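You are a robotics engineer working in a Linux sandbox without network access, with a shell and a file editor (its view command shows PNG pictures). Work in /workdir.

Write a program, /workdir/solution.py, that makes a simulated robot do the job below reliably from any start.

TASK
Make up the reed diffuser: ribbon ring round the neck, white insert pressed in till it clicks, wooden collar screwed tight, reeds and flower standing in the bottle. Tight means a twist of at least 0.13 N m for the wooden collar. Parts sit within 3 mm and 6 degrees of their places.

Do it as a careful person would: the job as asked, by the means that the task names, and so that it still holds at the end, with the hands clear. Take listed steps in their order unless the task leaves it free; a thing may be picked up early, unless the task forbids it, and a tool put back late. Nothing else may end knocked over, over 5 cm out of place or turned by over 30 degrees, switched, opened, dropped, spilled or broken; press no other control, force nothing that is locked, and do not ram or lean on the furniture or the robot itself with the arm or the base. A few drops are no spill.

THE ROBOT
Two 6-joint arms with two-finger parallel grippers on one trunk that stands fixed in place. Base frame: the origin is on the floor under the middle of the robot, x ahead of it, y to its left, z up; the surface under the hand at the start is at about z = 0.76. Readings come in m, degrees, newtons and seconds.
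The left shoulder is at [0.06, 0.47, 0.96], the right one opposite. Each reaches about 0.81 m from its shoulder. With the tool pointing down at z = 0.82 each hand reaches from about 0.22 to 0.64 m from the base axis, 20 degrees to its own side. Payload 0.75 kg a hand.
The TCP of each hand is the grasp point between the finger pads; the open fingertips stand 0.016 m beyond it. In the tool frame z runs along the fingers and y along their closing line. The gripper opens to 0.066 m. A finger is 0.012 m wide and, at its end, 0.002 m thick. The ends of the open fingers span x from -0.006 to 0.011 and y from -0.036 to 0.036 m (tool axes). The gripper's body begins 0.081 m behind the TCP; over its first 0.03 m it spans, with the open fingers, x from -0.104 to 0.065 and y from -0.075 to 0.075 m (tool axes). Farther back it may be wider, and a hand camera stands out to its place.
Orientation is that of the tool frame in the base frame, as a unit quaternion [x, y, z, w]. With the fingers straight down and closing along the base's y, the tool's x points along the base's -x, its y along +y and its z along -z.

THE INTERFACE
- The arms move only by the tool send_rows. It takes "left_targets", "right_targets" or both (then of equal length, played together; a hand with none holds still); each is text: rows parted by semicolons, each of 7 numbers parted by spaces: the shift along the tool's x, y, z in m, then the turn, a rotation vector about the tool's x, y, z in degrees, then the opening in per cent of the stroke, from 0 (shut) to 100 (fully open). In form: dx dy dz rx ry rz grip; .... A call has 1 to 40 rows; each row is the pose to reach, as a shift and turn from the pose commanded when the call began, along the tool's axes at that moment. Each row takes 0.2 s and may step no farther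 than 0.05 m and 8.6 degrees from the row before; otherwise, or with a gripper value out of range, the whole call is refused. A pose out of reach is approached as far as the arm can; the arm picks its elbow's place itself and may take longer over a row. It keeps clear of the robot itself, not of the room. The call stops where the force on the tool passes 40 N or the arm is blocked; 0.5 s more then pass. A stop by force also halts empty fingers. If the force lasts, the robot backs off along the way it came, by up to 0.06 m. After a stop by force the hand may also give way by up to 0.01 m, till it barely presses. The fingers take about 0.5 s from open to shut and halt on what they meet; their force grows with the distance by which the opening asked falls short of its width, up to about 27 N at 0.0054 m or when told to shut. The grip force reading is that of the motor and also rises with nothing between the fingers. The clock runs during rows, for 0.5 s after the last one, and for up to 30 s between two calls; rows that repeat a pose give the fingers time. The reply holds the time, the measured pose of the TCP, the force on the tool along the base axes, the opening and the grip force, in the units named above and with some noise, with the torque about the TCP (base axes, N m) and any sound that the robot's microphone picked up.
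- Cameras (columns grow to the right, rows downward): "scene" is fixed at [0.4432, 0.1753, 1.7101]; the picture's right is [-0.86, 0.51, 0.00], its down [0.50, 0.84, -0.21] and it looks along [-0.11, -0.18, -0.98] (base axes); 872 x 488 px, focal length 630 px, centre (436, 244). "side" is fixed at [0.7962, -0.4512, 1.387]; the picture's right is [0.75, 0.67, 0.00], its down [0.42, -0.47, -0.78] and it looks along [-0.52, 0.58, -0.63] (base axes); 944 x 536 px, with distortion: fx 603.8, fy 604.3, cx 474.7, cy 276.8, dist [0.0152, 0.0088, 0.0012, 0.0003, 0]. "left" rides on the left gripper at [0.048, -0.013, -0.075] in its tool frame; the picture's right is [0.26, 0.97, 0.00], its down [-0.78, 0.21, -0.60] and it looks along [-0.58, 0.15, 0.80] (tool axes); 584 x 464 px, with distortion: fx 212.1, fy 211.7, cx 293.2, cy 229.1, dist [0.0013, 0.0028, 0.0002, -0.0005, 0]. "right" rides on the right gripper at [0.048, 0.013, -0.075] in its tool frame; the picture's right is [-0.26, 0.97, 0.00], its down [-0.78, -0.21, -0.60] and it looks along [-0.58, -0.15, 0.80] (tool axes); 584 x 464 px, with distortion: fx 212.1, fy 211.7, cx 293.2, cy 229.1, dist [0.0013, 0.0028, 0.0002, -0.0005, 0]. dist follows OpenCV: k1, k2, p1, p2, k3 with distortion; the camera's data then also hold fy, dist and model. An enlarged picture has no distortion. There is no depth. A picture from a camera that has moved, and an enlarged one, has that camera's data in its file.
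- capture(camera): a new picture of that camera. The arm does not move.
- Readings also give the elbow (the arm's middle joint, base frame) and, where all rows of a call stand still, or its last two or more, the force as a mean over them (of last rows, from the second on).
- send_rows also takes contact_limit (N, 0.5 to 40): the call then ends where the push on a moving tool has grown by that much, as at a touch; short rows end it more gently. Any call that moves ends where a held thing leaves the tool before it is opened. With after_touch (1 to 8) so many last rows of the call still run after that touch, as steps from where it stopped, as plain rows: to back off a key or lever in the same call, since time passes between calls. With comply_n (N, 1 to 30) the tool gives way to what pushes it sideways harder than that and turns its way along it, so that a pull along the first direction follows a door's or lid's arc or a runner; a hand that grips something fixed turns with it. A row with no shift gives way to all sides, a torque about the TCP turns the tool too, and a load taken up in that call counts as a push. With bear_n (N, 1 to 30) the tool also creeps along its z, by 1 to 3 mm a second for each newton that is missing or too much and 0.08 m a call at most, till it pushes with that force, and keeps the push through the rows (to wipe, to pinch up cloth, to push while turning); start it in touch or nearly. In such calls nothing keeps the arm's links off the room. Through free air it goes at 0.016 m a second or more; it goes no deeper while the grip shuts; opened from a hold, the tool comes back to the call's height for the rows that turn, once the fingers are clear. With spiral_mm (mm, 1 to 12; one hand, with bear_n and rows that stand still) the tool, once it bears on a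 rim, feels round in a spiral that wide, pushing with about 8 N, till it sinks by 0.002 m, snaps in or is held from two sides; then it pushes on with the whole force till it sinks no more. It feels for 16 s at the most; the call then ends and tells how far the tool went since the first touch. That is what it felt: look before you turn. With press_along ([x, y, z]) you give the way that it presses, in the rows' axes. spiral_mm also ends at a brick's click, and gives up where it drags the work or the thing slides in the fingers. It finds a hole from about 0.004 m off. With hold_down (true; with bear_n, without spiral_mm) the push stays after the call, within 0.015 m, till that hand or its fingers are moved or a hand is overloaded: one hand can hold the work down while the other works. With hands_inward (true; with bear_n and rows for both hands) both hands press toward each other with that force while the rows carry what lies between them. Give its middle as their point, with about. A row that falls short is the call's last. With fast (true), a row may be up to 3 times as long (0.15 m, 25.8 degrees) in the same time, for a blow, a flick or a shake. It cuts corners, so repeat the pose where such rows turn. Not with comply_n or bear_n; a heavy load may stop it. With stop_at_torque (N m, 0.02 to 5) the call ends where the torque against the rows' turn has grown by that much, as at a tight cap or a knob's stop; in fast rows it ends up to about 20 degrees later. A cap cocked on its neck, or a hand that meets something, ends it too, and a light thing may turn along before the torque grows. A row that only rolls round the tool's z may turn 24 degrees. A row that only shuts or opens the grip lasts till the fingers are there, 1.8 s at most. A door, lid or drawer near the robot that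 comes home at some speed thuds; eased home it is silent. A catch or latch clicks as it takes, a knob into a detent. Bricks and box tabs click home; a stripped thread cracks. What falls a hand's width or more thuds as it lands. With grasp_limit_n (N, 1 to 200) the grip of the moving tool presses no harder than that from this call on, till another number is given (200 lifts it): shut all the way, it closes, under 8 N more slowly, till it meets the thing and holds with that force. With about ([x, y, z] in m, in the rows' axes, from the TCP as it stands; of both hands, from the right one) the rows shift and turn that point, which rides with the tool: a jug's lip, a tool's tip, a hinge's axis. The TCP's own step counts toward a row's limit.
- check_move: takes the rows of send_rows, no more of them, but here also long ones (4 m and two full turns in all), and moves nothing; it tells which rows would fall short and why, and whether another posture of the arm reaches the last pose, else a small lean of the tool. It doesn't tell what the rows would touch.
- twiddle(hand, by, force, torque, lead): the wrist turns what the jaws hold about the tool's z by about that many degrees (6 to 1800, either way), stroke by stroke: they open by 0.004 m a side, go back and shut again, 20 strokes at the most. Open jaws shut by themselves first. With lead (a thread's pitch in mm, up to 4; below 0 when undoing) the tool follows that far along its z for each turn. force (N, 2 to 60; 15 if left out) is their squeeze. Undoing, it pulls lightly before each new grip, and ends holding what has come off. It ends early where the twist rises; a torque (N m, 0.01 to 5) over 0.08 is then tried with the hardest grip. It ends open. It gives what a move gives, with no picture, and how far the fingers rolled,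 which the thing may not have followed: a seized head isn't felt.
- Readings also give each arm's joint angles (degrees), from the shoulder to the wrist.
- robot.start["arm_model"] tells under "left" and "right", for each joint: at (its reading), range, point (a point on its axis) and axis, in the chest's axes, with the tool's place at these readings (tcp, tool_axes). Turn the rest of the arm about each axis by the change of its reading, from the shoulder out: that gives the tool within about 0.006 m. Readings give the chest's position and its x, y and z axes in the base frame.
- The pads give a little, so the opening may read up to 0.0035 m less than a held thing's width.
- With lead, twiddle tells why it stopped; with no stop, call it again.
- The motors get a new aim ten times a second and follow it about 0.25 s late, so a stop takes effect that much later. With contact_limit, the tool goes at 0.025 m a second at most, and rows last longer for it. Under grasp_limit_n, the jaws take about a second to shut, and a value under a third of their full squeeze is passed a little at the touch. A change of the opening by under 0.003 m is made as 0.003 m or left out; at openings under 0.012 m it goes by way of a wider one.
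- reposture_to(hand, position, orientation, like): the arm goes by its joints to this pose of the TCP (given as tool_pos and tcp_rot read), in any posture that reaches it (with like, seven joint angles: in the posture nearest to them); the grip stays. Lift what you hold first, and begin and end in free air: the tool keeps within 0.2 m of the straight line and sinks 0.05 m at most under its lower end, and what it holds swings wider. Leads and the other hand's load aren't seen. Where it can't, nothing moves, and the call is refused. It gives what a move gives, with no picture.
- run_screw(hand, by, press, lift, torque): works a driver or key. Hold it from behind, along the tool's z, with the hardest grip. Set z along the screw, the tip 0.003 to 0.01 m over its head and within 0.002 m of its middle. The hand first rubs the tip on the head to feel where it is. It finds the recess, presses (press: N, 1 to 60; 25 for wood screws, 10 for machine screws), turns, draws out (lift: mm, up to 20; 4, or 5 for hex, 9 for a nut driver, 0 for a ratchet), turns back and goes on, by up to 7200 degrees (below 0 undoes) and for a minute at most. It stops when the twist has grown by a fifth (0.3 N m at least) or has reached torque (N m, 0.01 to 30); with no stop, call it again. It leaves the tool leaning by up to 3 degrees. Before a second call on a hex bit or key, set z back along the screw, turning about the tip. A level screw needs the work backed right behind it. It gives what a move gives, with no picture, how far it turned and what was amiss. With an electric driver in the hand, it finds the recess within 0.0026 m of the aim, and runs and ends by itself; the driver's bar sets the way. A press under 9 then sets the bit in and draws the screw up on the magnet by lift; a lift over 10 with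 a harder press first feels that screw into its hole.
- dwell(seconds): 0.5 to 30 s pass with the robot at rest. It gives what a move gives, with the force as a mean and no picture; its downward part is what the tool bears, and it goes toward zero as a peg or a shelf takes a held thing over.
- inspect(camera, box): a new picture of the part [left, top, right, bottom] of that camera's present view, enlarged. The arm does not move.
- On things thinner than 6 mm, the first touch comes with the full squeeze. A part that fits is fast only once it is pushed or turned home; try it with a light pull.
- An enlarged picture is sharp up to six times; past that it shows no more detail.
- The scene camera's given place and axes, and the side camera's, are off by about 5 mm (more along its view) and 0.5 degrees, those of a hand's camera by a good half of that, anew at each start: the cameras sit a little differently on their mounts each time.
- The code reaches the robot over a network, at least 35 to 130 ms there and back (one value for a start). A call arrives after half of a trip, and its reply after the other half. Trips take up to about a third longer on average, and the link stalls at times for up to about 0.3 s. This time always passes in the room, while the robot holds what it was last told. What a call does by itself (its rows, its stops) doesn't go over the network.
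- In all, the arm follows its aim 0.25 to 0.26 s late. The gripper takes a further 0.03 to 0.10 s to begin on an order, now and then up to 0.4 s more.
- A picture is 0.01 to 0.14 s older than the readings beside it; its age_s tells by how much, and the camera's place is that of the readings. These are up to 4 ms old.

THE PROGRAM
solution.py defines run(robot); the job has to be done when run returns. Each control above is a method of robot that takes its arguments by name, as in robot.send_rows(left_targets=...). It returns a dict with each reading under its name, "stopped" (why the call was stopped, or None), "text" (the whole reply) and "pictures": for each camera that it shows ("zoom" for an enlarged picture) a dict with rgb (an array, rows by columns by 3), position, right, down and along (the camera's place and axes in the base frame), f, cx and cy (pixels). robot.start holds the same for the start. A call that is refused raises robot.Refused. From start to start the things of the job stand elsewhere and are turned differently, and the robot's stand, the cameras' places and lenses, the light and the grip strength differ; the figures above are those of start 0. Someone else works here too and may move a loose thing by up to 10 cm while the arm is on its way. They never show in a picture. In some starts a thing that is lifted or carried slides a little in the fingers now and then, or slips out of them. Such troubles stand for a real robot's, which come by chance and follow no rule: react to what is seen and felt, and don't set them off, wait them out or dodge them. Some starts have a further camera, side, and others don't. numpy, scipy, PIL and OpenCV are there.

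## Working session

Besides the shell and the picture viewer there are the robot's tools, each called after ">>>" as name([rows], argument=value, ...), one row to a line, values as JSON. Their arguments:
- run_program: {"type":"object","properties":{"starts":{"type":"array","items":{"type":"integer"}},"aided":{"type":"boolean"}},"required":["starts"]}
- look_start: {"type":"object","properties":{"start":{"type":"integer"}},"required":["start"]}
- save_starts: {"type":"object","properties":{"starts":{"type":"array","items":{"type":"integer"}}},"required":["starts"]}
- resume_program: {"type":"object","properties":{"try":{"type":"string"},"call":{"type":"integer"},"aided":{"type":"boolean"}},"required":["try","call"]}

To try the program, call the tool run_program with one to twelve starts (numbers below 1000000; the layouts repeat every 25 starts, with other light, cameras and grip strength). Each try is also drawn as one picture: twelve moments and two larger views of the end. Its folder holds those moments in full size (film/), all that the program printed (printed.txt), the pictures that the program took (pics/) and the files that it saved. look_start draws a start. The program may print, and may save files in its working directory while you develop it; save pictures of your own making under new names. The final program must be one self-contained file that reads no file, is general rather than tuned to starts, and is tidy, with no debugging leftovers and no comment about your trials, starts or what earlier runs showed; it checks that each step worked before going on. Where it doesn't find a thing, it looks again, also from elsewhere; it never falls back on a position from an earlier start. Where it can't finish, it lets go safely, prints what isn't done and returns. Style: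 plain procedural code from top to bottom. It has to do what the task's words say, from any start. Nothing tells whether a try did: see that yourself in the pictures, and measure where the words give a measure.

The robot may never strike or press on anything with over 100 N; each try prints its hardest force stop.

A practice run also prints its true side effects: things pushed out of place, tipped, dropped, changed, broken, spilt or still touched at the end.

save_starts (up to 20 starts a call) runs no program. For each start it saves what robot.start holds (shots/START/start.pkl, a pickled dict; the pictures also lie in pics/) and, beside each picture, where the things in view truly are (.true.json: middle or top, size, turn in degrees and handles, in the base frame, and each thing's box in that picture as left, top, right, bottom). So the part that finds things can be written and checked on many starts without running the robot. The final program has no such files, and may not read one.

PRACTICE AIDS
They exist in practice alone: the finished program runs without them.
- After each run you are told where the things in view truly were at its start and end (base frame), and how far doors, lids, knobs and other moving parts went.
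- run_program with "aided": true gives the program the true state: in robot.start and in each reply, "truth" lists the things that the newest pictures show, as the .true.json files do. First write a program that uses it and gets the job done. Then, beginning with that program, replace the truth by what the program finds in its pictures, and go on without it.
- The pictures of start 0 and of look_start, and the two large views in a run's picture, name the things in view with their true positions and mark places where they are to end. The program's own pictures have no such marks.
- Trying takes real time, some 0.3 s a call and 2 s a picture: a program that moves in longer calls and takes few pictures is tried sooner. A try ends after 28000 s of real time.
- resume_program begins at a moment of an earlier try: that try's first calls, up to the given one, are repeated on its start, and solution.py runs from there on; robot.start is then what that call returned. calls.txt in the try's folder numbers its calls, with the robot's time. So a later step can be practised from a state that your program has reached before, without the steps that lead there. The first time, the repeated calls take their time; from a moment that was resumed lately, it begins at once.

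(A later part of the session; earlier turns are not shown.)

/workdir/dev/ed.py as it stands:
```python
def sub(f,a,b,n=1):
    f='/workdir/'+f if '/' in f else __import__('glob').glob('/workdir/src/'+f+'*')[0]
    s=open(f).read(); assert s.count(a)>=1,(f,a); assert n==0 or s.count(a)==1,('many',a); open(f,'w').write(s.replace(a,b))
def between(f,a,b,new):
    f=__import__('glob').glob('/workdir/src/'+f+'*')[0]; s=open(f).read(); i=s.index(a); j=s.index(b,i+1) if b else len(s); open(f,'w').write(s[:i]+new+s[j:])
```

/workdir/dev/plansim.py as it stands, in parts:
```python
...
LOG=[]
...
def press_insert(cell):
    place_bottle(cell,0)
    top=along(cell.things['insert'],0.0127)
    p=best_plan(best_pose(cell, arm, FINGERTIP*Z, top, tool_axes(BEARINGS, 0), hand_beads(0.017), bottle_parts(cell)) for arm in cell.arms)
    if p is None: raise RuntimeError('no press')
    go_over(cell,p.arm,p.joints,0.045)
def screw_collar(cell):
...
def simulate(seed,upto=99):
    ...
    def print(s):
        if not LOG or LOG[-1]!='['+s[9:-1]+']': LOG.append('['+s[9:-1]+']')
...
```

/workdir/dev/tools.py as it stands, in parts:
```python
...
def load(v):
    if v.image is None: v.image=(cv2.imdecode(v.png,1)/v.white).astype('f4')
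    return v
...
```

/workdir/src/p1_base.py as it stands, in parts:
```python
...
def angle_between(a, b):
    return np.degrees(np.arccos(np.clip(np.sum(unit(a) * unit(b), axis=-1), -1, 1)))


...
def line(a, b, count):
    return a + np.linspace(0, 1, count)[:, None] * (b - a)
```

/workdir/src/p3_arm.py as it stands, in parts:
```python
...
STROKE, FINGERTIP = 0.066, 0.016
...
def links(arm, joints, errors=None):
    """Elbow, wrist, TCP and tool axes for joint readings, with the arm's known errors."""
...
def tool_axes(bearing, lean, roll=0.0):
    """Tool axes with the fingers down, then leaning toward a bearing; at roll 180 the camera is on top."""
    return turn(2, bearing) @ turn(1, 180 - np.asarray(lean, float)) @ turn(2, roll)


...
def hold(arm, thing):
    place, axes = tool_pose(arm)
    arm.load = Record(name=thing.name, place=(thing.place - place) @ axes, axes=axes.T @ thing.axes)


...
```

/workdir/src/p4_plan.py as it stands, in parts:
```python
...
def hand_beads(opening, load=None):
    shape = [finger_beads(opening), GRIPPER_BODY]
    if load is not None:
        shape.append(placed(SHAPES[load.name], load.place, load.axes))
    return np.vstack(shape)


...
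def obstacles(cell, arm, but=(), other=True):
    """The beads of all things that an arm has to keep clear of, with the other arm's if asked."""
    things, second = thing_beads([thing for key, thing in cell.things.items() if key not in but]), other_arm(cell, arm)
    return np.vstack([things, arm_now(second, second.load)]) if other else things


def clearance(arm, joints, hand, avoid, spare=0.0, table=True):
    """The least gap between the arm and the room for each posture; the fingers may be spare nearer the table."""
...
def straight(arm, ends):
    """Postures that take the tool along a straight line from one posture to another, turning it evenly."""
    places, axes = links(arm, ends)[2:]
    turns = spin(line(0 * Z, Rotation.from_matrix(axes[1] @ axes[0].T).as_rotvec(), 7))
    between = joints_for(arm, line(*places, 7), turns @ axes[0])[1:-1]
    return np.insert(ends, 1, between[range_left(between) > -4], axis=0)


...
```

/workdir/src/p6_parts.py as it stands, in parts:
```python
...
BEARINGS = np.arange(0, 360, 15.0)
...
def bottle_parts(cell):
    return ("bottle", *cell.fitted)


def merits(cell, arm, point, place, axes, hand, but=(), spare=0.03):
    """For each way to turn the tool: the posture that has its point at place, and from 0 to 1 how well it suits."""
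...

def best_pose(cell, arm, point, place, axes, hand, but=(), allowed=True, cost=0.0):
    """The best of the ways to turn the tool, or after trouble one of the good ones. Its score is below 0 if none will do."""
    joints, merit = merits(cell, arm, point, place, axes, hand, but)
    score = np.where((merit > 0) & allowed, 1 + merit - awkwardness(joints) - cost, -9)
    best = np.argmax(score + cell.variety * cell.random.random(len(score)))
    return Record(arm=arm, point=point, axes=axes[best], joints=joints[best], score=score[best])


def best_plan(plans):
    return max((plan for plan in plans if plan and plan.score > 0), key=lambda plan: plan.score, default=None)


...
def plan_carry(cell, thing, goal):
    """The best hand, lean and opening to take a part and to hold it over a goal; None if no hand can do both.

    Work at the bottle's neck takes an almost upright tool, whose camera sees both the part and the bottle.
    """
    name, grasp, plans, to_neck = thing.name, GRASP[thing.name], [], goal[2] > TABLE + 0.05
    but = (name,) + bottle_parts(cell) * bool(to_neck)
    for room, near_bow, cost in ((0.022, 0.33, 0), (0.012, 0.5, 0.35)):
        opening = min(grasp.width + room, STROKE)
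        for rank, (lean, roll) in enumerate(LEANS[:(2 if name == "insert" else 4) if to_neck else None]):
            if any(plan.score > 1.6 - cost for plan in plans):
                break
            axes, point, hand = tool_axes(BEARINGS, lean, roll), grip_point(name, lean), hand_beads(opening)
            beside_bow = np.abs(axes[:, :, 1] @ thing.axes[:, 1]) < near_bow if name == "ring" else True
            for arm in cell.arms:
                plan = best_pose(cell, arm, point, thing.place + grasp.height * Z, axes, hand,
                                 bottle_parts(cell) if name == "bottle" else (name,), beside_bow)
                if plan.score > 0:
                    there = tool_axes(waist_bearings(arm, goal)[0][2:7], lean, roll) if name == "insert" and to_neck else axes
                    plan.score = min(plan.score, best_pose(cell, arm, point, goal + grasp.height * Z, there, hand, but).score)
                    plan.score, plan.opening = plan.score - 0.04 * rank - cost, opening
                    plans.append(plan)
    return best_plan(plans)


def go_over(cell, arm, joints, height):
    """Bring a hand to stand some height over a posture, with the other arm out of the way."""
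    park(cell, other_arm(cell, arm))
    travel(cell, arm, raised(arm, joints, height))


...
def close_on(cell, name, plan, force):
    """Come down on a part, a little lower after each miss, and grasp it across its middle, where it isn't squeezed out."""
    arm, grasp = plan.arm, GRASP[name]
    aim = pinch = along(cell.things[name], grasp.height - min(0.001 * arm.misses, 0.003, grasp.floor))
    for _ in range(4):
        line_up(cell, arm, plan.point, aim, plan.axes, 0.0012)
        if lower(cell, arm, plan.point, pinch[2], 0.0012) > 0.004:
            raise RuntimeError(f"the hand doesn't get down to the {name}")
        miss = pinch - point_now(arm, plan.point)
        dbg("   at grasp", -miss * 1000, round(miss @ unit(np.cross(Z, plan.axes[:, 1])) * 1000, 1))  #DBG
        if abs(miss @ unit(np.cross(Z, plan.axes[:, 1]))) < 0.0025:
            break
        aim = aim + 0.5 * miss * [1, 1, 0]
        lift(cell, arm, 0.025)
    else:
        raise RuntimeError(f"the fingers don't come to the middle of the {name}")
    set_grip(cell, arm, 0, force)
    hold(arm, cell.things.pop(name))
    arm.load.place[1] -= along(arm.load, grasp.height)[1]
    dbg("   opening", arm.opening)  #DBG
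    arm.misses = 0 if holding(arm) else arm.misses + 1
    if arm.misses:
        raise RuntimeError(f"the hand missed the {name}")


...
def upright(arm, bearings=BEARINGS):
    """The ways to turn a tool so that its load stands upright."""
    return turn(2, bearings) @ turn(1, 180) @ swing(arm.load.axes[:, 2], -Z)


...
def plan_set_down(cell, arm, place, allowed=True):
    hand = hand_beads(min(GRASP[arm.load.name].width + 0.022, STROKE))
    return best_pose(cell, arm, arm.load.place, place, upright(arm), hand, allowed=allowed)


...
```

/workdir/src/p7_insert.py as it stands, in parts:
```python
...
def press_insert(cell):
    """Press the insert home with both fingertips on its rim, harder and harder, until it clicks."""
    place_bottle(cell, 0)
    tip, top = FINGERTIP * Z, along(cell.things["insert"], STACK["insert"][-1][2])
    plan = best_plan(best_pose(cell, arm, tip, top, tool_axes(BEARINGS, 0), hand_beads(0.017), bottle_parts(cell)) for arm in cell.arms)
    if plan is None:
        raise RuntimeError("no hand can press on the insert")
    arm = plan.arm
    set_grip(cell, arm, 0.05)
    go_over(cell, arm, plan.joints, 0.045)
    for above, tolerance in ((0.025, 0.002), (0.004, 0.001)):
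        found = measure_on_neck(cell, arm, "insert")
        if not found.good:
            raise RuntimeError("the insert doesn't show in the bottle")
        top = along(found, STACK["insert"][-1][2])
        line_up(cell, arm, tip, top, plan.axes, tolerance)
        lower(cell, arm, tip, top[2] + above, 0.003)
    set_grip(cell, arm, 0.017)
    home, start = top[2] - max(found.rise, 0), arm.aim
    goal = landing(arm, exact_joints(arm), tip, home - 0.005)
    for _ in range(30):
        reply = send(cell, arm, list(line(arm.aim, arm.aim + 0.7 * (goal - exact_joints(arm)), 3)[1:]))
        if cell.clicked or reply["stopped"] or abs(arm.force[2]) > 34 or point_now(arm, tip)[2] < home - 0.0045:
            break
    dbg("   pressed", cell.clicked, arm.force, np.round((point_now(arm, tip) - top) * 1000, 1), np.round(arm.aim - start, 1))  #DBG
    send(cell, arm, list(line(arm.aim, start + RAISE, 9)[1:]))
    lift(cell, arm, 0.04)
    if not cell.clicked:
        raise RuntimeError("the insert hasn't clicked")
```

```bash
cd /workdir && cat > v/t18.py <<'E'
import sys; seeds=list(map(int,sys.argv[1:])); sys.argv=sys.argv[:1]
exec(open('/workdir/dev/plansim.py').read())
_tr=travel
def travel(cell,arm,goal,margin=0.03,pace=1.0,but=()):
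    try: return _tr(cell,arm,goal,margin,pace,but)
    except RuntimeError:
        ends=np.array([arm.aim,goal]); print('ends',np.round(ends)); hand, avoid = hand_beads(arm.opening, arm.load), obstacles(cell, arm, but)
        print(np.round(links(arm,ends)[2],3), np.round(clearance(arm,ends,hand,avoid),3))
        for c in ends, straight(arm,ends):
            path = np.vstack([line(a, b, 12//(len(c)-1)+1) for a, b in zip(c, c[1:])]); pl,ax=links(arm,path)[2:]
            print(' tilt',np.round(angle_between(ax @ arm.load.axes[:, 2], Z))); print(' gap',np.round(1000*clearance(arm,path,hand,avoid)));print(' gap no table',np.round(1000*clearance(arm,path,hand,avoid,table=False)))
        print({k:np.round(t.place[:2],3) for k,t in cell.things.items()})
        raise SystemExit
for s in seeds:
    try: simulate(s)
    except SystemExit: pass
E
python v/t18.py 19 39 64 72 99
```

```text
ends [[  31.   50.   43.   23.   62.  129.]
 [  57.   50.   46.  -16.   56. -147.]]
[[ 0.579 -0.072  0.92 ]
 [ 0.46   0.06   0.91 ]] [0.033 0.023]
 tilt [ 4. 17. 29. 41. 49. 55. 57. 55. 49. 40. 28. 15.  3.]
 gap [33. 29. 18. 21. 36. 30. 32. 37. 47. 39. 30. 24. 23.]
 gap no table [36. 29. 18. 21. 36. 30. 32. 37. 47. 45. 45. 43. 39.]
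 tilt [ 4.  3.  3.  3.  3.  3.  3.  3.  3.  3. 62.  3.  3.  2.  3.]
 gap [33. 29. 28. 28. 30. 12. 12. -1. -2. -2. 47. 21. 21. 23. 23.]
 gap no table [36. 29. 28. 28. 33. 12. 12. -1. -2. -2. 47. 21. 21. 29. 39.]
{'ring': array([ 0.335, -0.28 ]), 'flower': array([ 0.471, -0.376]), 'insert': array([0.526, 0.037]), 'collar': array([ 0.419, -0.   ]), 'block': array([ 0.422, -0.153]), 0: array([ 0.401, -0.112]), 1: array([ 0.452, -0.118]), 2: array([ 0.391, -0.188]), 'bag': array([0.732, 0.094])}
ends [[ 45.  46.  56.  16.  37. 156.]
 [ 59.  46.  56. -41.  78. -81.]]
[[ 0.518 -0.039  0.919]
 [ 0.459  0.054  0.909]] [0.033 0.023]
 tilt [ 3. 17. 32. 45. 55. 61. 64. 62. 55. 46. 33. 19.  3.]
 gap [33. 26. 27. 32. 38. 43. 44. 40. 34. 24. 19. 17. 23.]
 gap no table [59. 41. 34. 37. 45. 53. 55. 53. 48. 24. 22. 20. 33.]
 tilt [ 3. 82.  3.  3.  2.  3.  3.  2.  3.  3.  3.  3.  3.  3.  3.  3.  3.  3.]
 gap [33. 75. 31. 31. 28. 30. 30. 27. 27. 27. 24. 24. 24. 24. 24. 24. 23. 23.]
 gap no table [59. 75. 46. 46. 38. 34. 34. 29. 27. 27. 24. 24. 24. 24. 27. 27. 30. 33.]
{'ring': array([ 0.336, -0.282]), 'flower': array([ 0.472, -0.379]), 'insert': array([0.527, 0.035]), 'collar': array([ 0.42 , -0.002]), 'block': array([ 0.423, -0.155]), 0: array([ 0.402, -0.114]), 1: array([ 0.454, -0.121]), 2: array([ 0.393, -0.19 ]), 'bag': array([0.733, 0.092])}
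ends [[  35.   52.   34.   -6.   82. -145.]
 [  43.   43.   54.   10.   78.  101.]]
[[0.575 0.133 0.92 ]
 [0.447 0.059 0.91 ]] [0.029 0.023]
 tilt [ 4.  7. 11. 14. 16. 18. 19. 18. 17. 14. 11.  7.  3.]
 gap [29. 32. 32. 32. 32. 31. 31. 30. 28. 27. 25. 24. 23.]
 gap no table [29. 33. 44. 52. 64. 61. 58. 51. 46. 43. 42. 45. 48.]
 tilt [ 4.  4.  4.  4. 23.  4.  4.  3.  3.  3.  3.  3.  3.  3.  3.]
 gap [29. 31. 31. 31. 36. 28. 28. 27. 26. 26. 25. 24. 24. 23. 23.]
 gap no table [29. 31. 35. 35. 47. 52. 52. 46. 43. 43. 41. 42. 42. 45. 48.]
{'ring': array([0.291, 0.199]), 'flower': array([0.46 , 0.118]), 'insert': array([ 0.346, -0.011]), 'collar': array([ 0.357, -0.125]), 'block': array([ 0.478, -0.073]), 0: array([ 0.441, -0.046]), 1: array([ 0.49 , -0.028]), 2: array([ 0.467, -0.117]), 'bag': array([0.681, 0.24 ])}
ends [[52. 17. 95. -0. 63.  7.]
 [58. 31. 73. -0. 72. -2.]]
[[0.333 0.123 0.919]
 [0.329 0.038 0.909]] [-0.024  0.023]
 tilt [5. 5. 5. 5. 5. 4. 4. 4. 4. 4. 4. 4. 3.]
 gap [-24. -26. -27. -24. -18. -11.  -5.   2.   9.  16.  22.  24.  23.]
 gap no table [-24. -26. -27. -24. -18. -11.  -5.   2.   9.  16.  22.  29.  34.]
 tilt [5. 5. 5. 5. 5. 5. 5. 4. 4. 4. 4. 4. 4. 4. 4. 4. 4. 3.]
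 gap [-24. -26. -26. -26. -24. -19. -19. -13.  -6.  -6.   1.   8.   8.  15.  22.  22.  24.  23.]
 gap no table [-24. -26. -26. -26. -24. -19. -19. -13.  -6.  -6.   1.   8.   8.  15.  22.  22.  29.  34.]
{'flower': array([ 0.45 , -0.194]), 'insert': array([0.429, 0.021]), 'collar': array([0.414, 0.13 ]), 'block': array([ 0.309, -0.082]), 0: array([ 0.281, -0.045]), 1: array([ 0.333, -0.043]), 2: array([ 0.285, -0.121]), 'bag': array([0.63 , 0.191]), 'ring': array([0.33 , 0.127])}
ends [[ 45.  47.  55.  15.  37. 156.]
 [ 59.  46.  56. -41.  78. -81.]]
[[ 0.518 -0.041  0.919]
 [ 0.459  0.054  0.909]] [0.033 0.023]
 tilt [ 3. 17. 32. 45. 55. 61. 64. 62. 55. 46. 33. 19.  3.]
 gap [33. 26. 27. 32. 38. 43. 44. 41. 34. 26. 19. 17. 23.]
 gap no table [59. 41. 33. 37. 45. 52. 55. 53. 48. 26. 24. 21. 35.]
 tilt [ 3. 82.  3.  3.  2.  3.  3.  2.  3.  3.  3.  3.  3.  3.  3.  3.  3.  3.]
 gap [33. 75. 31. 31. 28. 30. 30. 27. 26. 26. 23. 23. 23. 24. 24. 24. 23. 23.]
 gap no table [59. 75. 46. 46. 37. 34. 34. 29. 26. 26. 23. 23. 23. 24. 27. 27. 31. 35.]
{'ring': array([ 0.336, -0.284]), 'flower': array([ 0.472, -0.381]), 'insert': array([0.527, 0.033]), 'collar': array([ 0.42 , -0.004]), 'block': array([ 0.423, -0.157]), 0: array([ 0.402, -0.117]), 1: array([ 0.454, -0.123]), 2: array([ 0.393, -0.192]), 'bag': array([0.733, 0.09 ])}
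```

```bash
cd /workdir && cat src/p5_map.py
```

```text
# ---------------------------------------------------------------- looking, and calibrating by what is seen

SCENE_ERRORS = np.array([0.005, 0.005, 0.008, 0.008, 0.008, 0.008])
GOOD_MATCH = {"ring": 0.6, "insert": 0.75, "collar": 0.7, "bottle": 0.5, "block": 0.65}
LANDMARKS = ("ring", "insert", "collar", "bottle")


def scene_pose(cell, errors):
    eye, axes = camera_frame(cell.cameras["scene"])
    return eye + errors[:3], spin(errors[3:]) @ axes


def lens(cell, arm, pose=None):
    """The geometry of a hand's camera, or with no arm the scene camera's, without a picture."""
    picture = cell.cameras[arm.side if arm else "scene"]
    eye, axes = camera_on_tool(arm, *(pose or tool_pose(arm)), arm.errors) if arm else scene_pose(cell, cell.scene_errors)
    return Record(eye=eye, axes=axes, focal=np.full(2, picture["f"]), centre=np.array([picture["cx"], picture["cy"]]),
                  size=np.array(picture["rgb"].shape[1::-1]))


def look(cell, arm=None, points=None, spare=0.0):
    """A view from a hand's camera or the scene camera, enlarged to show some points if they are given."""
    camera, wide = arm.side if arm else "scene", lens(cell, arm)
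    box = None
    if points is not None:
        points = np.atleast_2d(points)
        pixels = np.clip(project(wide, points), 0, wide.size)
        half = np.ptp(pixels, axis=0) / 2 + spare * wide.focal / norm(points - wide.eye).min()
        half = wide.size * np.clip(np.max(half / wide.size), 1 / 12, 0.5)
        middle = np.clip((pixels.min(axis=0) + pixels.max(axis=0)) / 2, half, wide.size - half)
        box = [int(round(value)) for value in np.r_[middle - half, middle + half]] if half[0] < 0.45 * wide.size[0] else None
    if box:
        picture = cell.robot.inspect(camera=camera, box=box)["pictures"]["zoom"]
    else:
        picture = cell.robot.capture(camera=camera)["pictures"][camera]
    if arm:
        eye, axes = camera_frame(picture)
        arm.read_axes = axes @ arm.mount[1].T
        arm.read_place = eye - arm.read_axes @ arm.mount[0]
        wide = lens(cell, arm)
    view = make_view(picture, wide.eye, wide.axes)
    view.arm = arm
    view.screens = np.vstack([placed(finger_beads(each.opening), *tool_pose(each)) if each is arm else arm_now(each)
                              for each in cell.arms])
    dbg_look(cell, view)  #DBG
    return view


def refit(cell, view, thing, screens=(), **options):
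    """Fit a thing in a view, leaving out what the arms and the given things hide."""
    screens = np.vstack([view.screens, thing_beads(screens)])
    found = fit(view, thing, hidden=lambda points: behind(view.eye, points, screens), **options)
    found.good = found.match >= GOOD_MATCH[thing.name] and found.count >= 25
    dbg_fit(cell, view, found)  #DBG
    return found


def others_than(cell, name):
    held = [carried(arm) for arm in cell.arms if arm.load is not None]
    return [thing for thing in list(cell.things.values()) + held if thing.name not in (name, "bag", "reed", "reeds", "flower")]


def face_bow(view, ring):
    """Turn a fitted ring so that its bow lies on its -y side."""
    yaws = np.arange(0, 360, 5)
    bows = BOW @ np.swapaxes(turn(2, yaws), 1, 2)
    shown = ~crosses((view.eye - ring.place) @ ring.axes, bows.reshape(-1, 3), [(0.021, 0, 0.009)], np.inf)
    rgb = sample(view.image, project(view, ring.place + bows @ ring.axes.T))
    pink = ramp(rgb @ PINK / np.maximum(rgb[..., 1], 0.1), 0.15, 0.5) - 0.3
    ring.axes = ring.axes @ turn(2, yaws[np.argmax(np.sum(pink * shown.reshape(pink.shape), axis=1))])
    return ring


def locate(cell, view, name, near, radius, lean=1.0):
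    """A thing's pose within radius of a place, and at about its height, or None."""
    size = radius + (0.09 if name == "block" else 0.045)
    screens = others_than(cell, name) if lean < 2 else ()
    guesses = spot(view, name, table_grid(near[:2] - size, near[:2] + size), near[2])
    for guess in guesses + [Record(name=name, place=near, axes=np.eye(3))] * (radius < 0.02):
        if np.abs(guess.place - near)[:2].max() < radius:
            found = refit(cell, view, guess, screens, reach=0.014 if name == "block" else 0.006, lean=lean)
            if found.count:
                found = refit(cell, view, Record(name=name, place=found.place, axes=turn(2, heading(found.axes[:, 0]))),
                              screens, reach=0.0025, lean=lean)
            if found.good and abs(found.place[2] - near[2]) < 0.02 + 0.1 * norm(found.place - view.eye):
                return face_bow(view, found) if name == "ring" else found
    return None


def on_table(view, found, base=TABLE):
    """A fitted thing, set upright and slid along its line of sight to stand on the table, or at another height."""
    middle = 0.5 * (BLOCK[2] if found.name == "block" else STACK[found.name][-1][2])
    sight = found.place + middle * found.axes[:, 2] - view.eye
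    place = view.eye + sight * (base + middle - view.eye[2]) / sight[2] - middle * Z
    return Record(name=found.name, place=place, axes=turn(2, heading(found.axes[:, 0])))


def add_sighting(cell, view, found, thing):
    """Keep where a camera saw the middle of a thing, for the calibration."""
    middle = 0.5 * STACK[thing.name][-1][2]
    local = (found.place + middle * found.axes[:, 2] - view.eye) @ view.axes
    pixel = norm(local) / view.focal[0]
    deep = norm(local) * (0.004 + 0.6 * pixel / (2 * STACK[thing.name][0][0]))
    spread = np.eye(3) * (0.0005 ** 2 + (0.4 * pixel) ** 2) + np.outer(unit(local), unit(local)) * deep ** 2
    arm = view.arm
    cell.sightings.append(Record(arm=arm, thing=thing, middle=middle, local=local,
                                 weight=np.linalg.cholesky(np.linalg.inv(spread * (4 if thing.name == "bottle" else 1))).T,
                                 reading=(arm.joints, arm.read_place, arm.read_axes) if arm else None))


def sight_fingers(arm, views):
    """Keep where a hand's camera sees its own open fingertips, which tells how it sits on its mount.

    In the brightest of several views, each finger stands out against a light ground.
    """
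    view = Record(**{**vars(views[0]), "image": np.max([view.image for view in views], axis=0), "eye": arm.mount[0], "axes": arm.mount[1]})
    edges, steps = finger_outline(None, None), np.arange(-0.012, 0.0121, 0.002)
    shifts = np.stack(np.meshgrid(steps, steps, 1.5 * steps), axis=-1).reshape(-1, 1, 3)
    outside, inside = (sample(view.image, project(view, shifts + edges[:, :3] + depth * edges[:, 6:9])) @ LIGHT for depth in (-0.0015, 0.0015))
    guess = Record(name="fingers", place=shifts[np.argmax(np.minimum(outside - inside, 0.4).mean(axis=1)), 0], axes=np.eye(3))
    found = fit(view, guess, reach=0.003, lean=0.3, edges_of=finger_outline)
    if found.count >= 0.8 * len(edges):
        arm.tips = (along(found, FINGERTIP) - view.eye) @ view.axes
    dbg("   fingertips", arm.side, np.round(1000 * (along(found, FINGERTIP) - FINGERTIP * Z), 1), found.count)  #DBG


def calibrate(cell):
    """Find the errors of the arms and cameras, and the places of things, that agree best with all sightings."""
    things = list({id(seen.thing): seen.thing for seen in cell.sightings}.values())
    spreads = np.r_[ARM_ERRORS, ARM_ERRORS, SCENE_ERRORS]
    groups = []
    for index, arm in enumerate(cell.arms + [None]):
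        own = [seen for seen in cell.sightings if seen.arm is arm]
        if own:
            groups.append(Record(
                arm=arm, errors=slice(index * len(ARM_ERRORS), (index + 1) * len(ARM_ERRORS)),
                which=[[id(thing) for thing in things].index(id(seen.thing)) for seen in own],
                height=np.array([seen.thing.place[2] + seen.middle for seen in own]),
                local=np.array([seen.local for seen in own]), weight=np.array([seen.weight for seen in own]),
                reading=[np.array(part) for part in zip(*[seen.reading for seen in own])] if arm else None))

    def misfit(values):
        errors, places = values[:len(spreads)] * spreads, values[len(spreads):].reshape(-1, 2) * 0.01
        parts = [values[:len(spreads)]]
        for group in groups:
            own = errors[group.errors]
            eye, axes = camera_on_tool(group.arm, *true_frame(group.arm, *group.reading, own), own) if group.arm \
                else scene_pose(cell, own)
            if group.arm and group.arm.tips is not None:
                mount = camera_on_tool(group.arm, 0 * Z, np.eye(3), own)
                parts.append(((FINGERTIP * Z - mount[0]) @ mount[1] - group.arm.tips) / 0.0002)
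            local = ((np.c_[places[group.which], group.height] - eye)[:, None] @ axes)[:, 0]
            off = (group.weight @ (local - group.local)[..., None])[..., 0]
            size = np.maximum(norm(off), 1e-6)[:, None]
            parts.append((off / size * np.sqrt(np.log1p((size / softness) ** 2)) * softness).ravel())
        return np.concatenate(parts)

    values = np.r_[np.r_[cell.arms[0].errors, cell.arms[1].errors, cell.scene_errors] / spreads,
                   np.ravel([thing.place[:2] for thing in things]) / 0.01]
    for softness in (12, 2.5):
        values = least_squares(misfit, values, max_nfev=12).x
    errors = values[:len(spreads)] * spreads
    cell.arms[0].errors, cell.arms[1].errors, cell.scene_errors = np.split(errors, [len(ARM_ERRORS), 2 * len(ARM_ERRORS)])
    for thing, place in zip(things, values[len(spreads):].reshape(-1, 2) * 0.01):
        thing.place = np.r_[place, thing.place[2]]
    dbg_calibration(cell, misfit(values)[len(spreads):].reshape(-1, 3))  #DBG


def set_thing(cell, thing):
    """Put a thing on the map. The bottle takes along what is fitted to it, and the block the reeds in its holes."""
    cell.things[thing.name] = thing
    if thing.name == "bottle":
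        for name in cell.fitted:
            cell.things[name] = Record(name=name, place=thing.place + SEAT[name] * Z, axes=np.eye(3))
    if thing.name == "block":
        for index, hole in enumerate(REED_HOLES):
            cell.things.pop(index, None)
            if index in thing.full:
                cell.things[index] = Record(name="reed", place=thing.place + thing.axes @ hole + 0.004 * Z, axes=np.eye(3))


def full_holes(cell, view, block):
    """The holes of the block in which a reed stands, or may stand unseen."""
    full = []
    for index, hole in enumerate(REED_HOLES):
        a, b = block.place + block.axes @ hole + np.outer([0.05, REED], Z)
        points = line(a, b, 12)
        shown = ~behind(view.eye, points, view.screens) & in_view(view, project(view, points))
        if shown.mean() < 0.5 or trace(view, "reed", a, b, 0.003, 0.006).match > 0.3:
            full.append(index)
    return full


def locate_stick(cell, arm, view, name):
    """A stick that lies on the table, sought in a wide view and checked in an enlarged one; None if there is none."""
    for guess in spot_sticks(view, name, table_grid((0.1, -0.52), (0.8, 0.48))):
        found = refit_stick(look(cell, arm, along(guess, [0, STEM + HEAD]), 0.035), guess, 0.015)
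        if found:
            return found
    return None


def note_bag(cell, view):
    """The gift bag is the one tall thing near the work; its teal bow gives it away."""
    pixels = project(view, cell.bag_grid)
    rgb = sample(view.image, pixels)
    cell.bag_votes += [(rgb[..., 2] > 1.5 * rgb[..., 0] + 0.08) & (rgb[..., 1] > 1.3 * rgb[..., 0]), in_view(view, pixels)]
    score = cv2.blur(cell.bag_votes[0] / (cell.bag_votes[1] + 0.5), (7, 7))
    if score.max() > 0.2:
        place = cell.bag_grid.reshape(-1, 3)[np.argmax(score)]
        cell.things["bag"] = Record(name="bag", place=np.array([place[0] + 0.03, place[1], TABLE]), axes=np.eye(3))


def find_round_or_block(cell, arm, view, name, base=TABLE):
    """A thing that stands at a height, sought in a wide view and fitted in an enlarged one; None if there is none."""
    for guess in spot(view, name, table_grid(), base):
        if name in HOLE and "bottle" in cell.things and behind(view.eye, guess.place[None], beads(along(cell.things["bottle"], 0.11), 0.02))[0]:
            continue
        top = {"bottle": 0.1, "block": REED}.get(name, 0) * Z
        close = look(cell, arm, guess.place + [0 * Z, top], 0.09 if name == "block" else 0.05)
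        seen = locate(cell, close, name, guess.place, 0.012, lean=2.0)
        if seen:
            found = on_table(close, seen, base)
            if name == "block":
                found.full = full_holes(cell, close, found)
            elif not cell.calibrated:
                add_sighting(cell, close, seen, found)
            return found
    return None


def survey(cell, names, arm=None):
    """Look for things all over the table, from the scene camera or a hand's, and map them. Gives those not found."""
    view, missing = look(cell, arm), []
    for name in names:
        known = cell.things.pop(name, None)
        found = locate_stick(cell, arm, view, name) if name in BARE else find_round_or_block(cell, arm, view, name)
        for part in ("collar", "ring"):
            if name == "bottle" and not found and part in cell.fitted:
                found = find_round_or_block(cell, arm, view, part, TABLE + SEAT[part])
                found = found and Record(name=name, place=found.place - SEAT[part] * Z, axes=np.eye(3))
        if found:
            set_thing(cell, known if name in STACK and known and norm(found.place - known.place) < 0.003 else found)
        else:
            missing.append(name)
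        dbg("   survey", name, found and found.place, found and getattr(found, "full", ""))  #DBG
    return missing


def viewpoints(cell, arm, targets, count):
    """Postures high over the table, as unlike each other as can be, from which a hand's camera sees the targets."""
    random, tries = cell.random, 1500
    place = np.c_[random.uniform(0.2, 0.48, tries), targets[:, 1].mean() + random.uniform(-0.3, 0.3, tries),
                  random.uniform(1.0, 1.14, tries)]
    over = random.random(tries) < 0.4
    axes = tool_axes(heading(place - arm.shoulder) + random.uniform(-45, 45, tries),
                     np.where(over, random.uniform(25, 85, tries), random.uniform(0, 40, tries)),
                     180 * over + random.uniform(-80, 80, tries))
    joints = joints_for(arm, place, axes)
    joints = joints[(range_left(joints) > 4) & (np.abs(joints[:, 3]) < 90)][:400]
    hand = hand_beads(arm.opening, arm.load)
    centres, _ = arm_beads(arm, joints, hand)
    joints = joints[(clearance(arm, joints, hand, obstacles(cell, arm)) > 0.055) & (centres[..., 0].max(axis=1) < 0.56)]
    seen = []
    for pose in zip(*links(arm, joints)[2:]):
        view = lens(cell, arm, pose)
        free = ~behind(view.eye, targets, placed(finger_beads(arm.opening) + [0, 0, 0, 0.008], *pose))
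        seen.append(np.sum(free & in_view(view, project(view, targets), 50) & (ray(view, project(view, targets))[:, 2] < -0.55)))
    joints = joints[np.array(seen) >= min(np.percentile(seen, 70), 3)]
    scale = np.array([2, 2, 2, 1, 1.5, 0.6])
    chosen = [joints[np.argmin(norm((joints - arm.joints) * scale))]]
    while len(chosen) < count:
        chosen.append(joints[np.argmax(norm((joints[:, None] - np.array(chosen)) * scale).min(axis=1))])
    return sorted(chosen, key=lambda posture: posture[5])


def calibrate_arm(cell, arm):
    """Look at the mapped parts from several postures and learn where this arm and its camera truly are."""
    names, views = [name for name in LANDMARKS if name in cell.things], []
    for joints in viewpoints(cell, arm, np.array([cell.things[name].place for name in names]), 7):
        travel(cell, arm, joints, margin=0.05)
        view = look(cell, arm)
        views.append(view)
        sight_fingers(arm, views)
        note_bag(cell, view)
        for name in names:
            thing = cell.things[name]
            if in_view(view, project(view, thing.place), 15):
                found = locate(cell, view, name, thing.place, 0.06, lean=3.0)
                if found:
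                    add_sighting(cell, view, found, thing)
        calibrate(cell)
    park(cell, arm)


def search(cell, names):
    """Map things afresh: from the scene camera, and what that doesn't find from the hands' cameras. Gives the lost ones."""
    for arm in cell.arms:
        park(cell, arm)
    missing = survey(cell, names)
    for arm in [arm for arm in cell.arms if arm.load is None]:
        targets = np.array([[x, y * np.sign(arm.shoulder[1]), TABLE] for x in (0.3, 0.5) for y in (0, 0.25)])
        for joints in viewpoints(cell, arm, targets, 3) if missing else ():
            if missing:
                travel(cell, arm, joints, margin=0.05)
                missing = survey(cell, missing, arm)
        park(cell, arm)
    return missing


def make_cell(robot):
    grid = table_grid((0.45, -0.45), (0.85, 0.45))[::6, ::6] + 0.99 * Z
    return Record(robot=robot, cameras=robot.start["pictures"], arms=[make_arm(robot.start, side) for side in ("left", "right")],
                  random=np.random.default_rng(0), things={}, fitted=[], sightings=[], scene_errors=np.zeros(6),
                  variety=0.0, calibrated=False, clicked=False, screwed=0, reeds=0, lean=0 * Z,
                  cloth=None, bag_grid=grid, bag_votes=np.zeros((2,) + grid.shape[:2]))


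def get_ready(cell):
    """Clear the scene camera's view, calibrate both arms and map the table."""
    for arm in cell.arms:
        slide(cell, arm, max(1.12 - arm.read_place[2], 0) * Z, 0.03)
        travel(cell, arm, rest_posture(arm))
    view = look(cell)
    note_bag(cell, view)
    cell.cloth = cv2.blur(level_masks(view, table_grid(), TABLE).cloth, (9, 9))
    survey(cell, LANDMARKS + ("block",))
    for arm in cell.arms:
        calibrate_arm(cell, arm)
    cell.calibrated = True
    missing = search(cell, ("bottle", "ring", "insert", "collar", "block", "flower"))
    if "bottle" in missing:
        raise RuntimeError("the bottle isn't to be seen")
    cell.reeds = sum(thing.name == "reed" for thing in cell.things.values())
```

```bash
cd /workdir && cat > v/e.py <<'E'
exec(open('/workdir/dev/ed.py').read())
sub('p6','''def best_pose(cell, arm, point, place, axes, hand, but=(), allowed=True, cost=0.0):
    """The best of the ways to turn the tool, or after trouble one of the good ones. Its score is below 0 if none will do."""
    joints, merit = merits(cell, arm, point, place, axes, hand, but)
''','''def best_pose(cell, arm, point, place, axes, hand, but=(), allowed=True, cost=0.0, like=None):
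    """The best of the ways to turn the tool, or after trouble one of the good ones. Its score is below 0 if none will do.

    With like, the wrist stays within a quarter turn or so of that posture's.
    """
    joints, merit = merits(cell, arm, point, place, axes, hand, but)
    if like is not None:
        merit[np.abs(joints - like)[:, 3:].max(axis=1) > 100] = 0
''')
sub('p6','''                    plan.score = min(plan.score, best_pose(cell, arm, point, goal + grasp.height * Z, there, hand, but).score)
''','''                    like = plan.joints if name == "bottle" else None
                    plan.score = min(plan.score, best_pose(cell, arm, point, goal + grasp.height * Z, there, hand, but, like=like).score)
''')
sub('p6','''    but = (name,) + bottle_parts(cell) * bool(to_neck)
''','''    but = (name,) + bottle_parts(cell) * bool(to_neck or name == "bottle")
''')
sub('p6','''    return best_pose(cell, arm, arm.load.place, place, upright(arm), hand, allowed=allowed)''',
'''    return best_pose(cell, arm, arm.load.place, place, upright(arm), hand, allowed=allowed,
                     like=arm.aim if arm.load.name == "bottle" else None)''')
sub('p6','''    hold(arm, cell.things.pop(name))
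''','''    hold(arm, cell.things[name])
    for key in bottle_parts(cell) if name == "bottle" else [name]:
        cell.things.pop(key, None)
''')
sub('p7','''    plan = best_plan(best_pose(cell, arm, tip, top, tool_axes(BEARINGS, 0), hand_beads(0.017), bottle_parts(cell)) for arm in cell.arms)
''','''    plan = best_plan(best_pose(cell, arm, tip, top, tool_axes(BEARINGS, lean), hand_beads(0.017), bottle_parts(cell), cost=0.1 * lean)
                     for arm in cell.arms for lean in (0, 4, 8))
''')
sub('dev/plansim.py','''best_pose(cell, arm, FINGERTIP*Z, top, tool_axes(BEARINGS, 0), hand_beads(0.017), bottle_parts(cell)) for arm in cell.arms)''','''best_pose(cell, arm, FINGERTIP*Z, top, tool_axes(BEARINGS, l), hand_beads(0.017), bottle_parts(cell),cost=0.1*l) for arm in cell.arms for l in (0,4,8))''')
sub('dev/plansim.py','''    go_over(cell,p.arm,p.joints,0.045)''','''    LOG.append('P%d:%.1f'%(angle_between(p.axes[:,2],-Z)+.5,p.score)); go_over(cell,p.arm,p.joints,0.045)''')
E
python v/e.py; (python dev/plansim.py - 19 39 59 > v/o1.txt 2>&1 &) ; python dev/plansim.py - 64 72 99 111 > v/o2.txt 2>&1; sleep 25; cat v/o1.txt v/o2.txt | cut -c1-600
```

```text
19 15s (bottle>0.58,-0.07) TboR30:1.7 TriR0:2.0 TriL0:1.9 (insert>0.51,-0.04) TinR10:1.3 TinL0:1.9 P0:1.9 TcoL20:1.7 S1.0 T0R:1.9 T1R:1.9 T2R:1.9 TflR:1.8
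39 12s TboL40:1.7 (ring>0.42,-0.30) TriR0:2.0 TriL0:1.9 TinL50:0.2 TinL0:1.9 (bottle>0.53,0.12) TboL0:1.8 P0:2.0 TcoL10:1.7 S1.0 T0R:1.9 T1R:1.9 T2R:1.9 TflR:1.8
59 13s (bottle>0.56,-0.05) TboL50:1.6 (ring>0.39,-0.30) TriR0:2.0 TriL0:1.9 TinL50:0.2 TinL0:1.9 P0:1.9 TcoL10:1.7 S1.0 T0R:1.9 T1R:1.9 T2R:1.9 TflR:1.8
64 8s (bottle>0.57,0.14) (ring>0.29,0.20) TboL10:1.7 TriL0:1.8 TinL0:2.0 P0:2.0 TcoR20:1.7 S1.0 T0R:1.9 T2R:1.9 T1R:1.9 TflL:1.8
72 10s TriR0:1.8 (bottle>0.33,0.13) TboL0:2.0 TinL0:1.9 P0:2.0 TcoL0:2.0 S1.0 T0L:1.9 T1L:1.9 T2L:1.9 (flower>0.50,-0.23) TflR:1.8
99 20s TboL40:1.7 TriR0:2.0 TriL0:1.9 (insert>0.48,0.01) TinR20:0.5 TinL0:1.9 P0:1.9 TcoL20:1.7 S1.0 (block>0.36,-0.18) T0R:1.9 T1R:1.9 T2R:1.9 TflR:1.8
111 7s TboL10:1.9 TriL10:1.9 (insert>0.36,0.11) TinL10:2.0 P4:1.5 (collar>0.52,0.14) TcoL10:1.8 S0.5 T0R:1.9 T2R:1.9 T1R:1.9 TflR:1.8
```

```bash
cd /workdir && (python dev/plansim.py 120 160 > v/o1.txt 2>&1 &); grep -nE "aimed|dip|swept|follows|turned|back |TROUBLE|^.*take |swung insert|bottle [0-9]" runs/077_start42/out.txt | sed -n 1,75p | cut -c1-210; cat dev/dbg.py | grep -n "def dbg_where" -A22
```

```text
64: 102.6 c50 take ring left [ 40.  52.  61.   0.  68. -48.] 0 1.98
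75: 127.8 c67    bottle 0.8
79: 132.2 c73    bottle 0.83
85: 137.6 c80    bottle 0.82
101: 154.1 c99 take insert left [  48.   53.   58.   11.   72. -104.] 10 1.55
111: 170.2 c114    swung insert 0.86 [-1.   0.2  0.6] [-2.4  4.5]
115: 174.3 c117    bottle 0.78
117: 174.3 c118    swung insert 0.83 [-1.4  1.2  1.3] [-14.4  -4.2]
122: 181.8 c125    bottle 0.77
124: 181.8 c126    swung insert 0.84 [ 0.  -0.1 -0.2] [-15.4  -4.3]
134: 194.4 c138    aimed [6.7 0.  3.8] 15.7 (15, 0.89) (0, 0.819)
144: 204.1 c149    dip [ 7.  -0.4 -2.2] 15.7 (15, 0.884) (0, 0.819)
145: 207.7 c152    swept [15.2  0.3 -2.7] 15.6 (15, 0.883) (3, 0.82)
146: 207.7 c153    follows [0.33 0.63] 6.3 5.9
147: 220.1 c162    turned [10.8  0.5 -4. ] 2.4 (3, 0.88) (1, 0.819)
152: 225.0 c168    back [10.8  0.5 -4. ] 2.3 (3, 0.879) (1, 0.819)
153: 225.0 c169    swung insert 0.9 [ 0.3 -0.1 -0.2] [-3.  -1.7]
155: 226.7 c171    swung insert 0.9 [-0.9 -0.3 -0.1] [-4.8  3.8]
159: 228.6 c174    bottle 0.82
161: 228.6 c175    swung insert 0.85 [ 0.  -0.  -0.2] [-15.9  -1.3]
166: 235.6 c182    bottle 0.82
168: 235.6 c183    swung insert 0.84 [-0.  0. -0.] [-14.1  -4. ]
178: 247.2 c195    aimed [ 5.8 -0.3  2.1] 15.7 (16, 0.888) (0, 0.819)
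192: 262.8 c212    dip [ 5.  -1.2 -1.5] 15.9 (16, 0.884) (0, 0.819)
193: 266.5 c215    swept [15.9 -2.  -1.5] 15.8 (16, 0.884) (3, 0.82)
194: 266.5 c216    follows [0.28 0.74] 6.6 6.7
198: 281.9 c228    turned [12.1  0.1 -3.9] 2.5 (4, 0.88) (1, 0.819)
202: 285.8 c233    back [12.5  0.9 -3.5] 2.3 (4, 0.88) (1, 0.82)
203: 285.8 c234    swung insert 0.93 [ 0.3  0.  -0.3] [-3.5 -2.3]
205: 287.6 c236    swung insert 0.86 [-0.3 -0.2 -0.4] [-5.5  3.6]
209: 289.4 c239    bottle 0.82
211: 289.4 c240    swung insert 0.85 [ 0.  -0.  -0.1] [-16.1  -1.5]
216: 295.9 c246    bottle 0.82
218: 295.9 c247    swung insert 0.87 [-0.   0.   0.1] [-15.   -4.5]
226: 305.2 c257    aimed [5.8 0.1 3.8] 15.9 (16, 0.89) (0, 0.819)
231: 310.1 c263    dip [ 6.1 -0.5 -2.2] 15.8 (15, 0.884) (0, 0.819)
232: 313.7 c266    swept [17.1 -0.7 -3.5] 15.9 (16, 0.883) (4, 0.82)
233: 313.7 c267    follows [0.34 0.72] 8.1 7.8
234: 326.0 c276    turned [14.1  0.9 -3.7] 2.7 (3, 0.88) (2, 0.82)
238: 331.7 c282    back [12.8  1.6 -3.6] 2.4 (3, 0.88) (2, 0.82)
239: 331.7 c283    swung insert 0.94 [ 0.3 -0.2 -0.3] [-2.7 -1.2]
241: 333.5 c285    swung insert 0.84 [-0.5 -0.4  0.3] [-4.9  3.3]
245: 335.1 c288    bottle 0.84
247: 335.1 c289    swung insert 0.81 [-0.1  0.  -0.1] [-15.3  -1.2]
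251: 341.2 c295    bottle 0.82
253: 341.2 c296    swung insert 0.84 [ 0.1  0.  -0.1] [-16.   -4.2]
259: 349.1 c305    aimed [5.5 0.  1.1] 16.4 (16, 0.887) (0, 0.819)
264: 354.0 c311    dip [ 5.8 -0.7 -2.1] 16.4 (16, 0.884) (0, 0.819)
265: 357.6 c314    swept [16.2 -0.4 -3.1] 16.5 (16, 0.883) (3, 0.82)
266: 357.6 c315    follows [0.33 0.71] 7.5 7.2
267: 370.1 c324    turned [13.5 -0.2 -3.8] 3.2 (3, 0.88) (2, 0.82)
271: 377.7 c331    back [11.7  0.1 -4.1] 2.9 (3, 0.88) (1, 0.819)
272: 377.7 c332    swung insert 0.93 [ 0.1  0.  -0.2] [-3.  -1.5]
274: 379.6 c334    swung insert 0.85 [-0.5 -0.2  0.1] [-5.3  3.7]
278: 381.3 c337    bottle 0.82
280: 381.3 c338    swung insert 0.82 [-0.2 -0.  -0.1] [-15.4  -1. ]
284: 386.2 c343    bottle 0.8
286: 386.2 c344    swung insert 0.81 [ 0.   0.  -0.1] [-15.9  -3.4]
290: 390.2 c349    aimed [ 5.7 -0.2  2. ] 16.3 (17, 0.888) (0, 0.819)
298: 398.0 c358    dip [ 5.7 -0.8 -1.8] 16.4 (17, 0.884) (0, 0.819)
299: 403.4 c362    swept [17.6 -0.7 -2.2] 16.4 (17, 0.884) (4, 0.821)
300: 403.4 c363    follows [0.36 0.71] 8.6 8.4
301: 415.7 c372    turned [13.6  0.9 -3.3] 3.3 (4, 0.88) (2, 0.82)
305: 423.2 c379    back [13.1  0.9 -3.3] 2.9 (4, 0.88) (2, 0.82)
306: 423.2 c380    swung insert 0.93 [ 0.3 -0.  -0.3] [-3.7 -1.3]
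308: 424.9 c382    swung insert 0.85 [-0.2 -0.4  0.5] [-5.8  3.8]
312: 426.6 c385    bottle 0.82
314: 426.6 c386    swung insert 0.82 [-0.1  0.  -0.1] [-16.   -0.9]
318: 431.5 c391    bottle 0.77
320: 431.5 c392    swung insert 0.84 [0. 0. 0.] [-16.   -3.5]
328: 441.1 c402    aimed [6.9 0.3 1.9] 16.2 (17, 0.888) (0, 0.819)
334: 446.9 c409    dip [ 6.9 -0.5 -2.3] 16.2 (17, 0.884) (0, 0.819)
335: 450.6 c412    swept [16.4  0.  -4.4] 16.2 (17, 0.882) (4, 0.82)
336: 450.6 c413    follows [0.36 0.62] 8.2 7.5
337: 462.8 c422    turned [13.7  2.  -3.1] 3.2 (4, 0.881) (2, 0.82)
57:def dbg_where(cell,arm,t,edge,low,mouth):
58-    d=point_now(arm,edge)-mouth
59-    if _ST.truth: look(cell,arm,mouth,0.035)
60-    dbg('  ',t,np.round(1000*np.array([d@low,d@np.cross(Z,low),d[2]]),1),round(angle_between(carried(arm).axes[:,2],Z),1),*[(_ST.truth[k]['tilt'],_ST.truth[k]['centre'][2]) for k in('insert','bottle') if k in _ST.truth])
61-def dbg_trace(v,a,b,a2,b2,m):
62-    if hasattr(v,'fits'): P=project(v,np.array([a,b,a2,b2])); v.fits.append(dict(name='stick%d'%len(v.fits),match=float(m),debug=(P,P,[0,0,1,1],[1,1,1,1])))
63-def dbg_stick(cell,arm,t):
64-    if _ST.truth:
65-        look(cell,other_arm(cell,arm)); b=_ST.truth['bottle']
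66-        dbg('  ',t,'bottle',b['centre'],b['tilt'],[(np.round((np.array(r['centre'])-b['centre'])*1000).tolist(),r['tilt']) for r in _ST.reeds+[_ST.truth['flower']] if norm(np.array(r['centre'])-b['centre'])<0.11])
67-def dbg_trouble(cell):
68-    if _ST.truth:
69-        look(cell); dbg_true('ring','insert','collar','bottle','flower','reed')
70-    _ST.troubles=getattr(_ST,'troubles',0)+1; dbg_mark(cell,'t%d'%_ST.troubles)
71-    if _ST.troubles>=12: raise SystemError('too many troubles')
72-_NEW=dict(lean=0*Z,variety=0.0,cloth=np.ones((400,640),"f4"))
```

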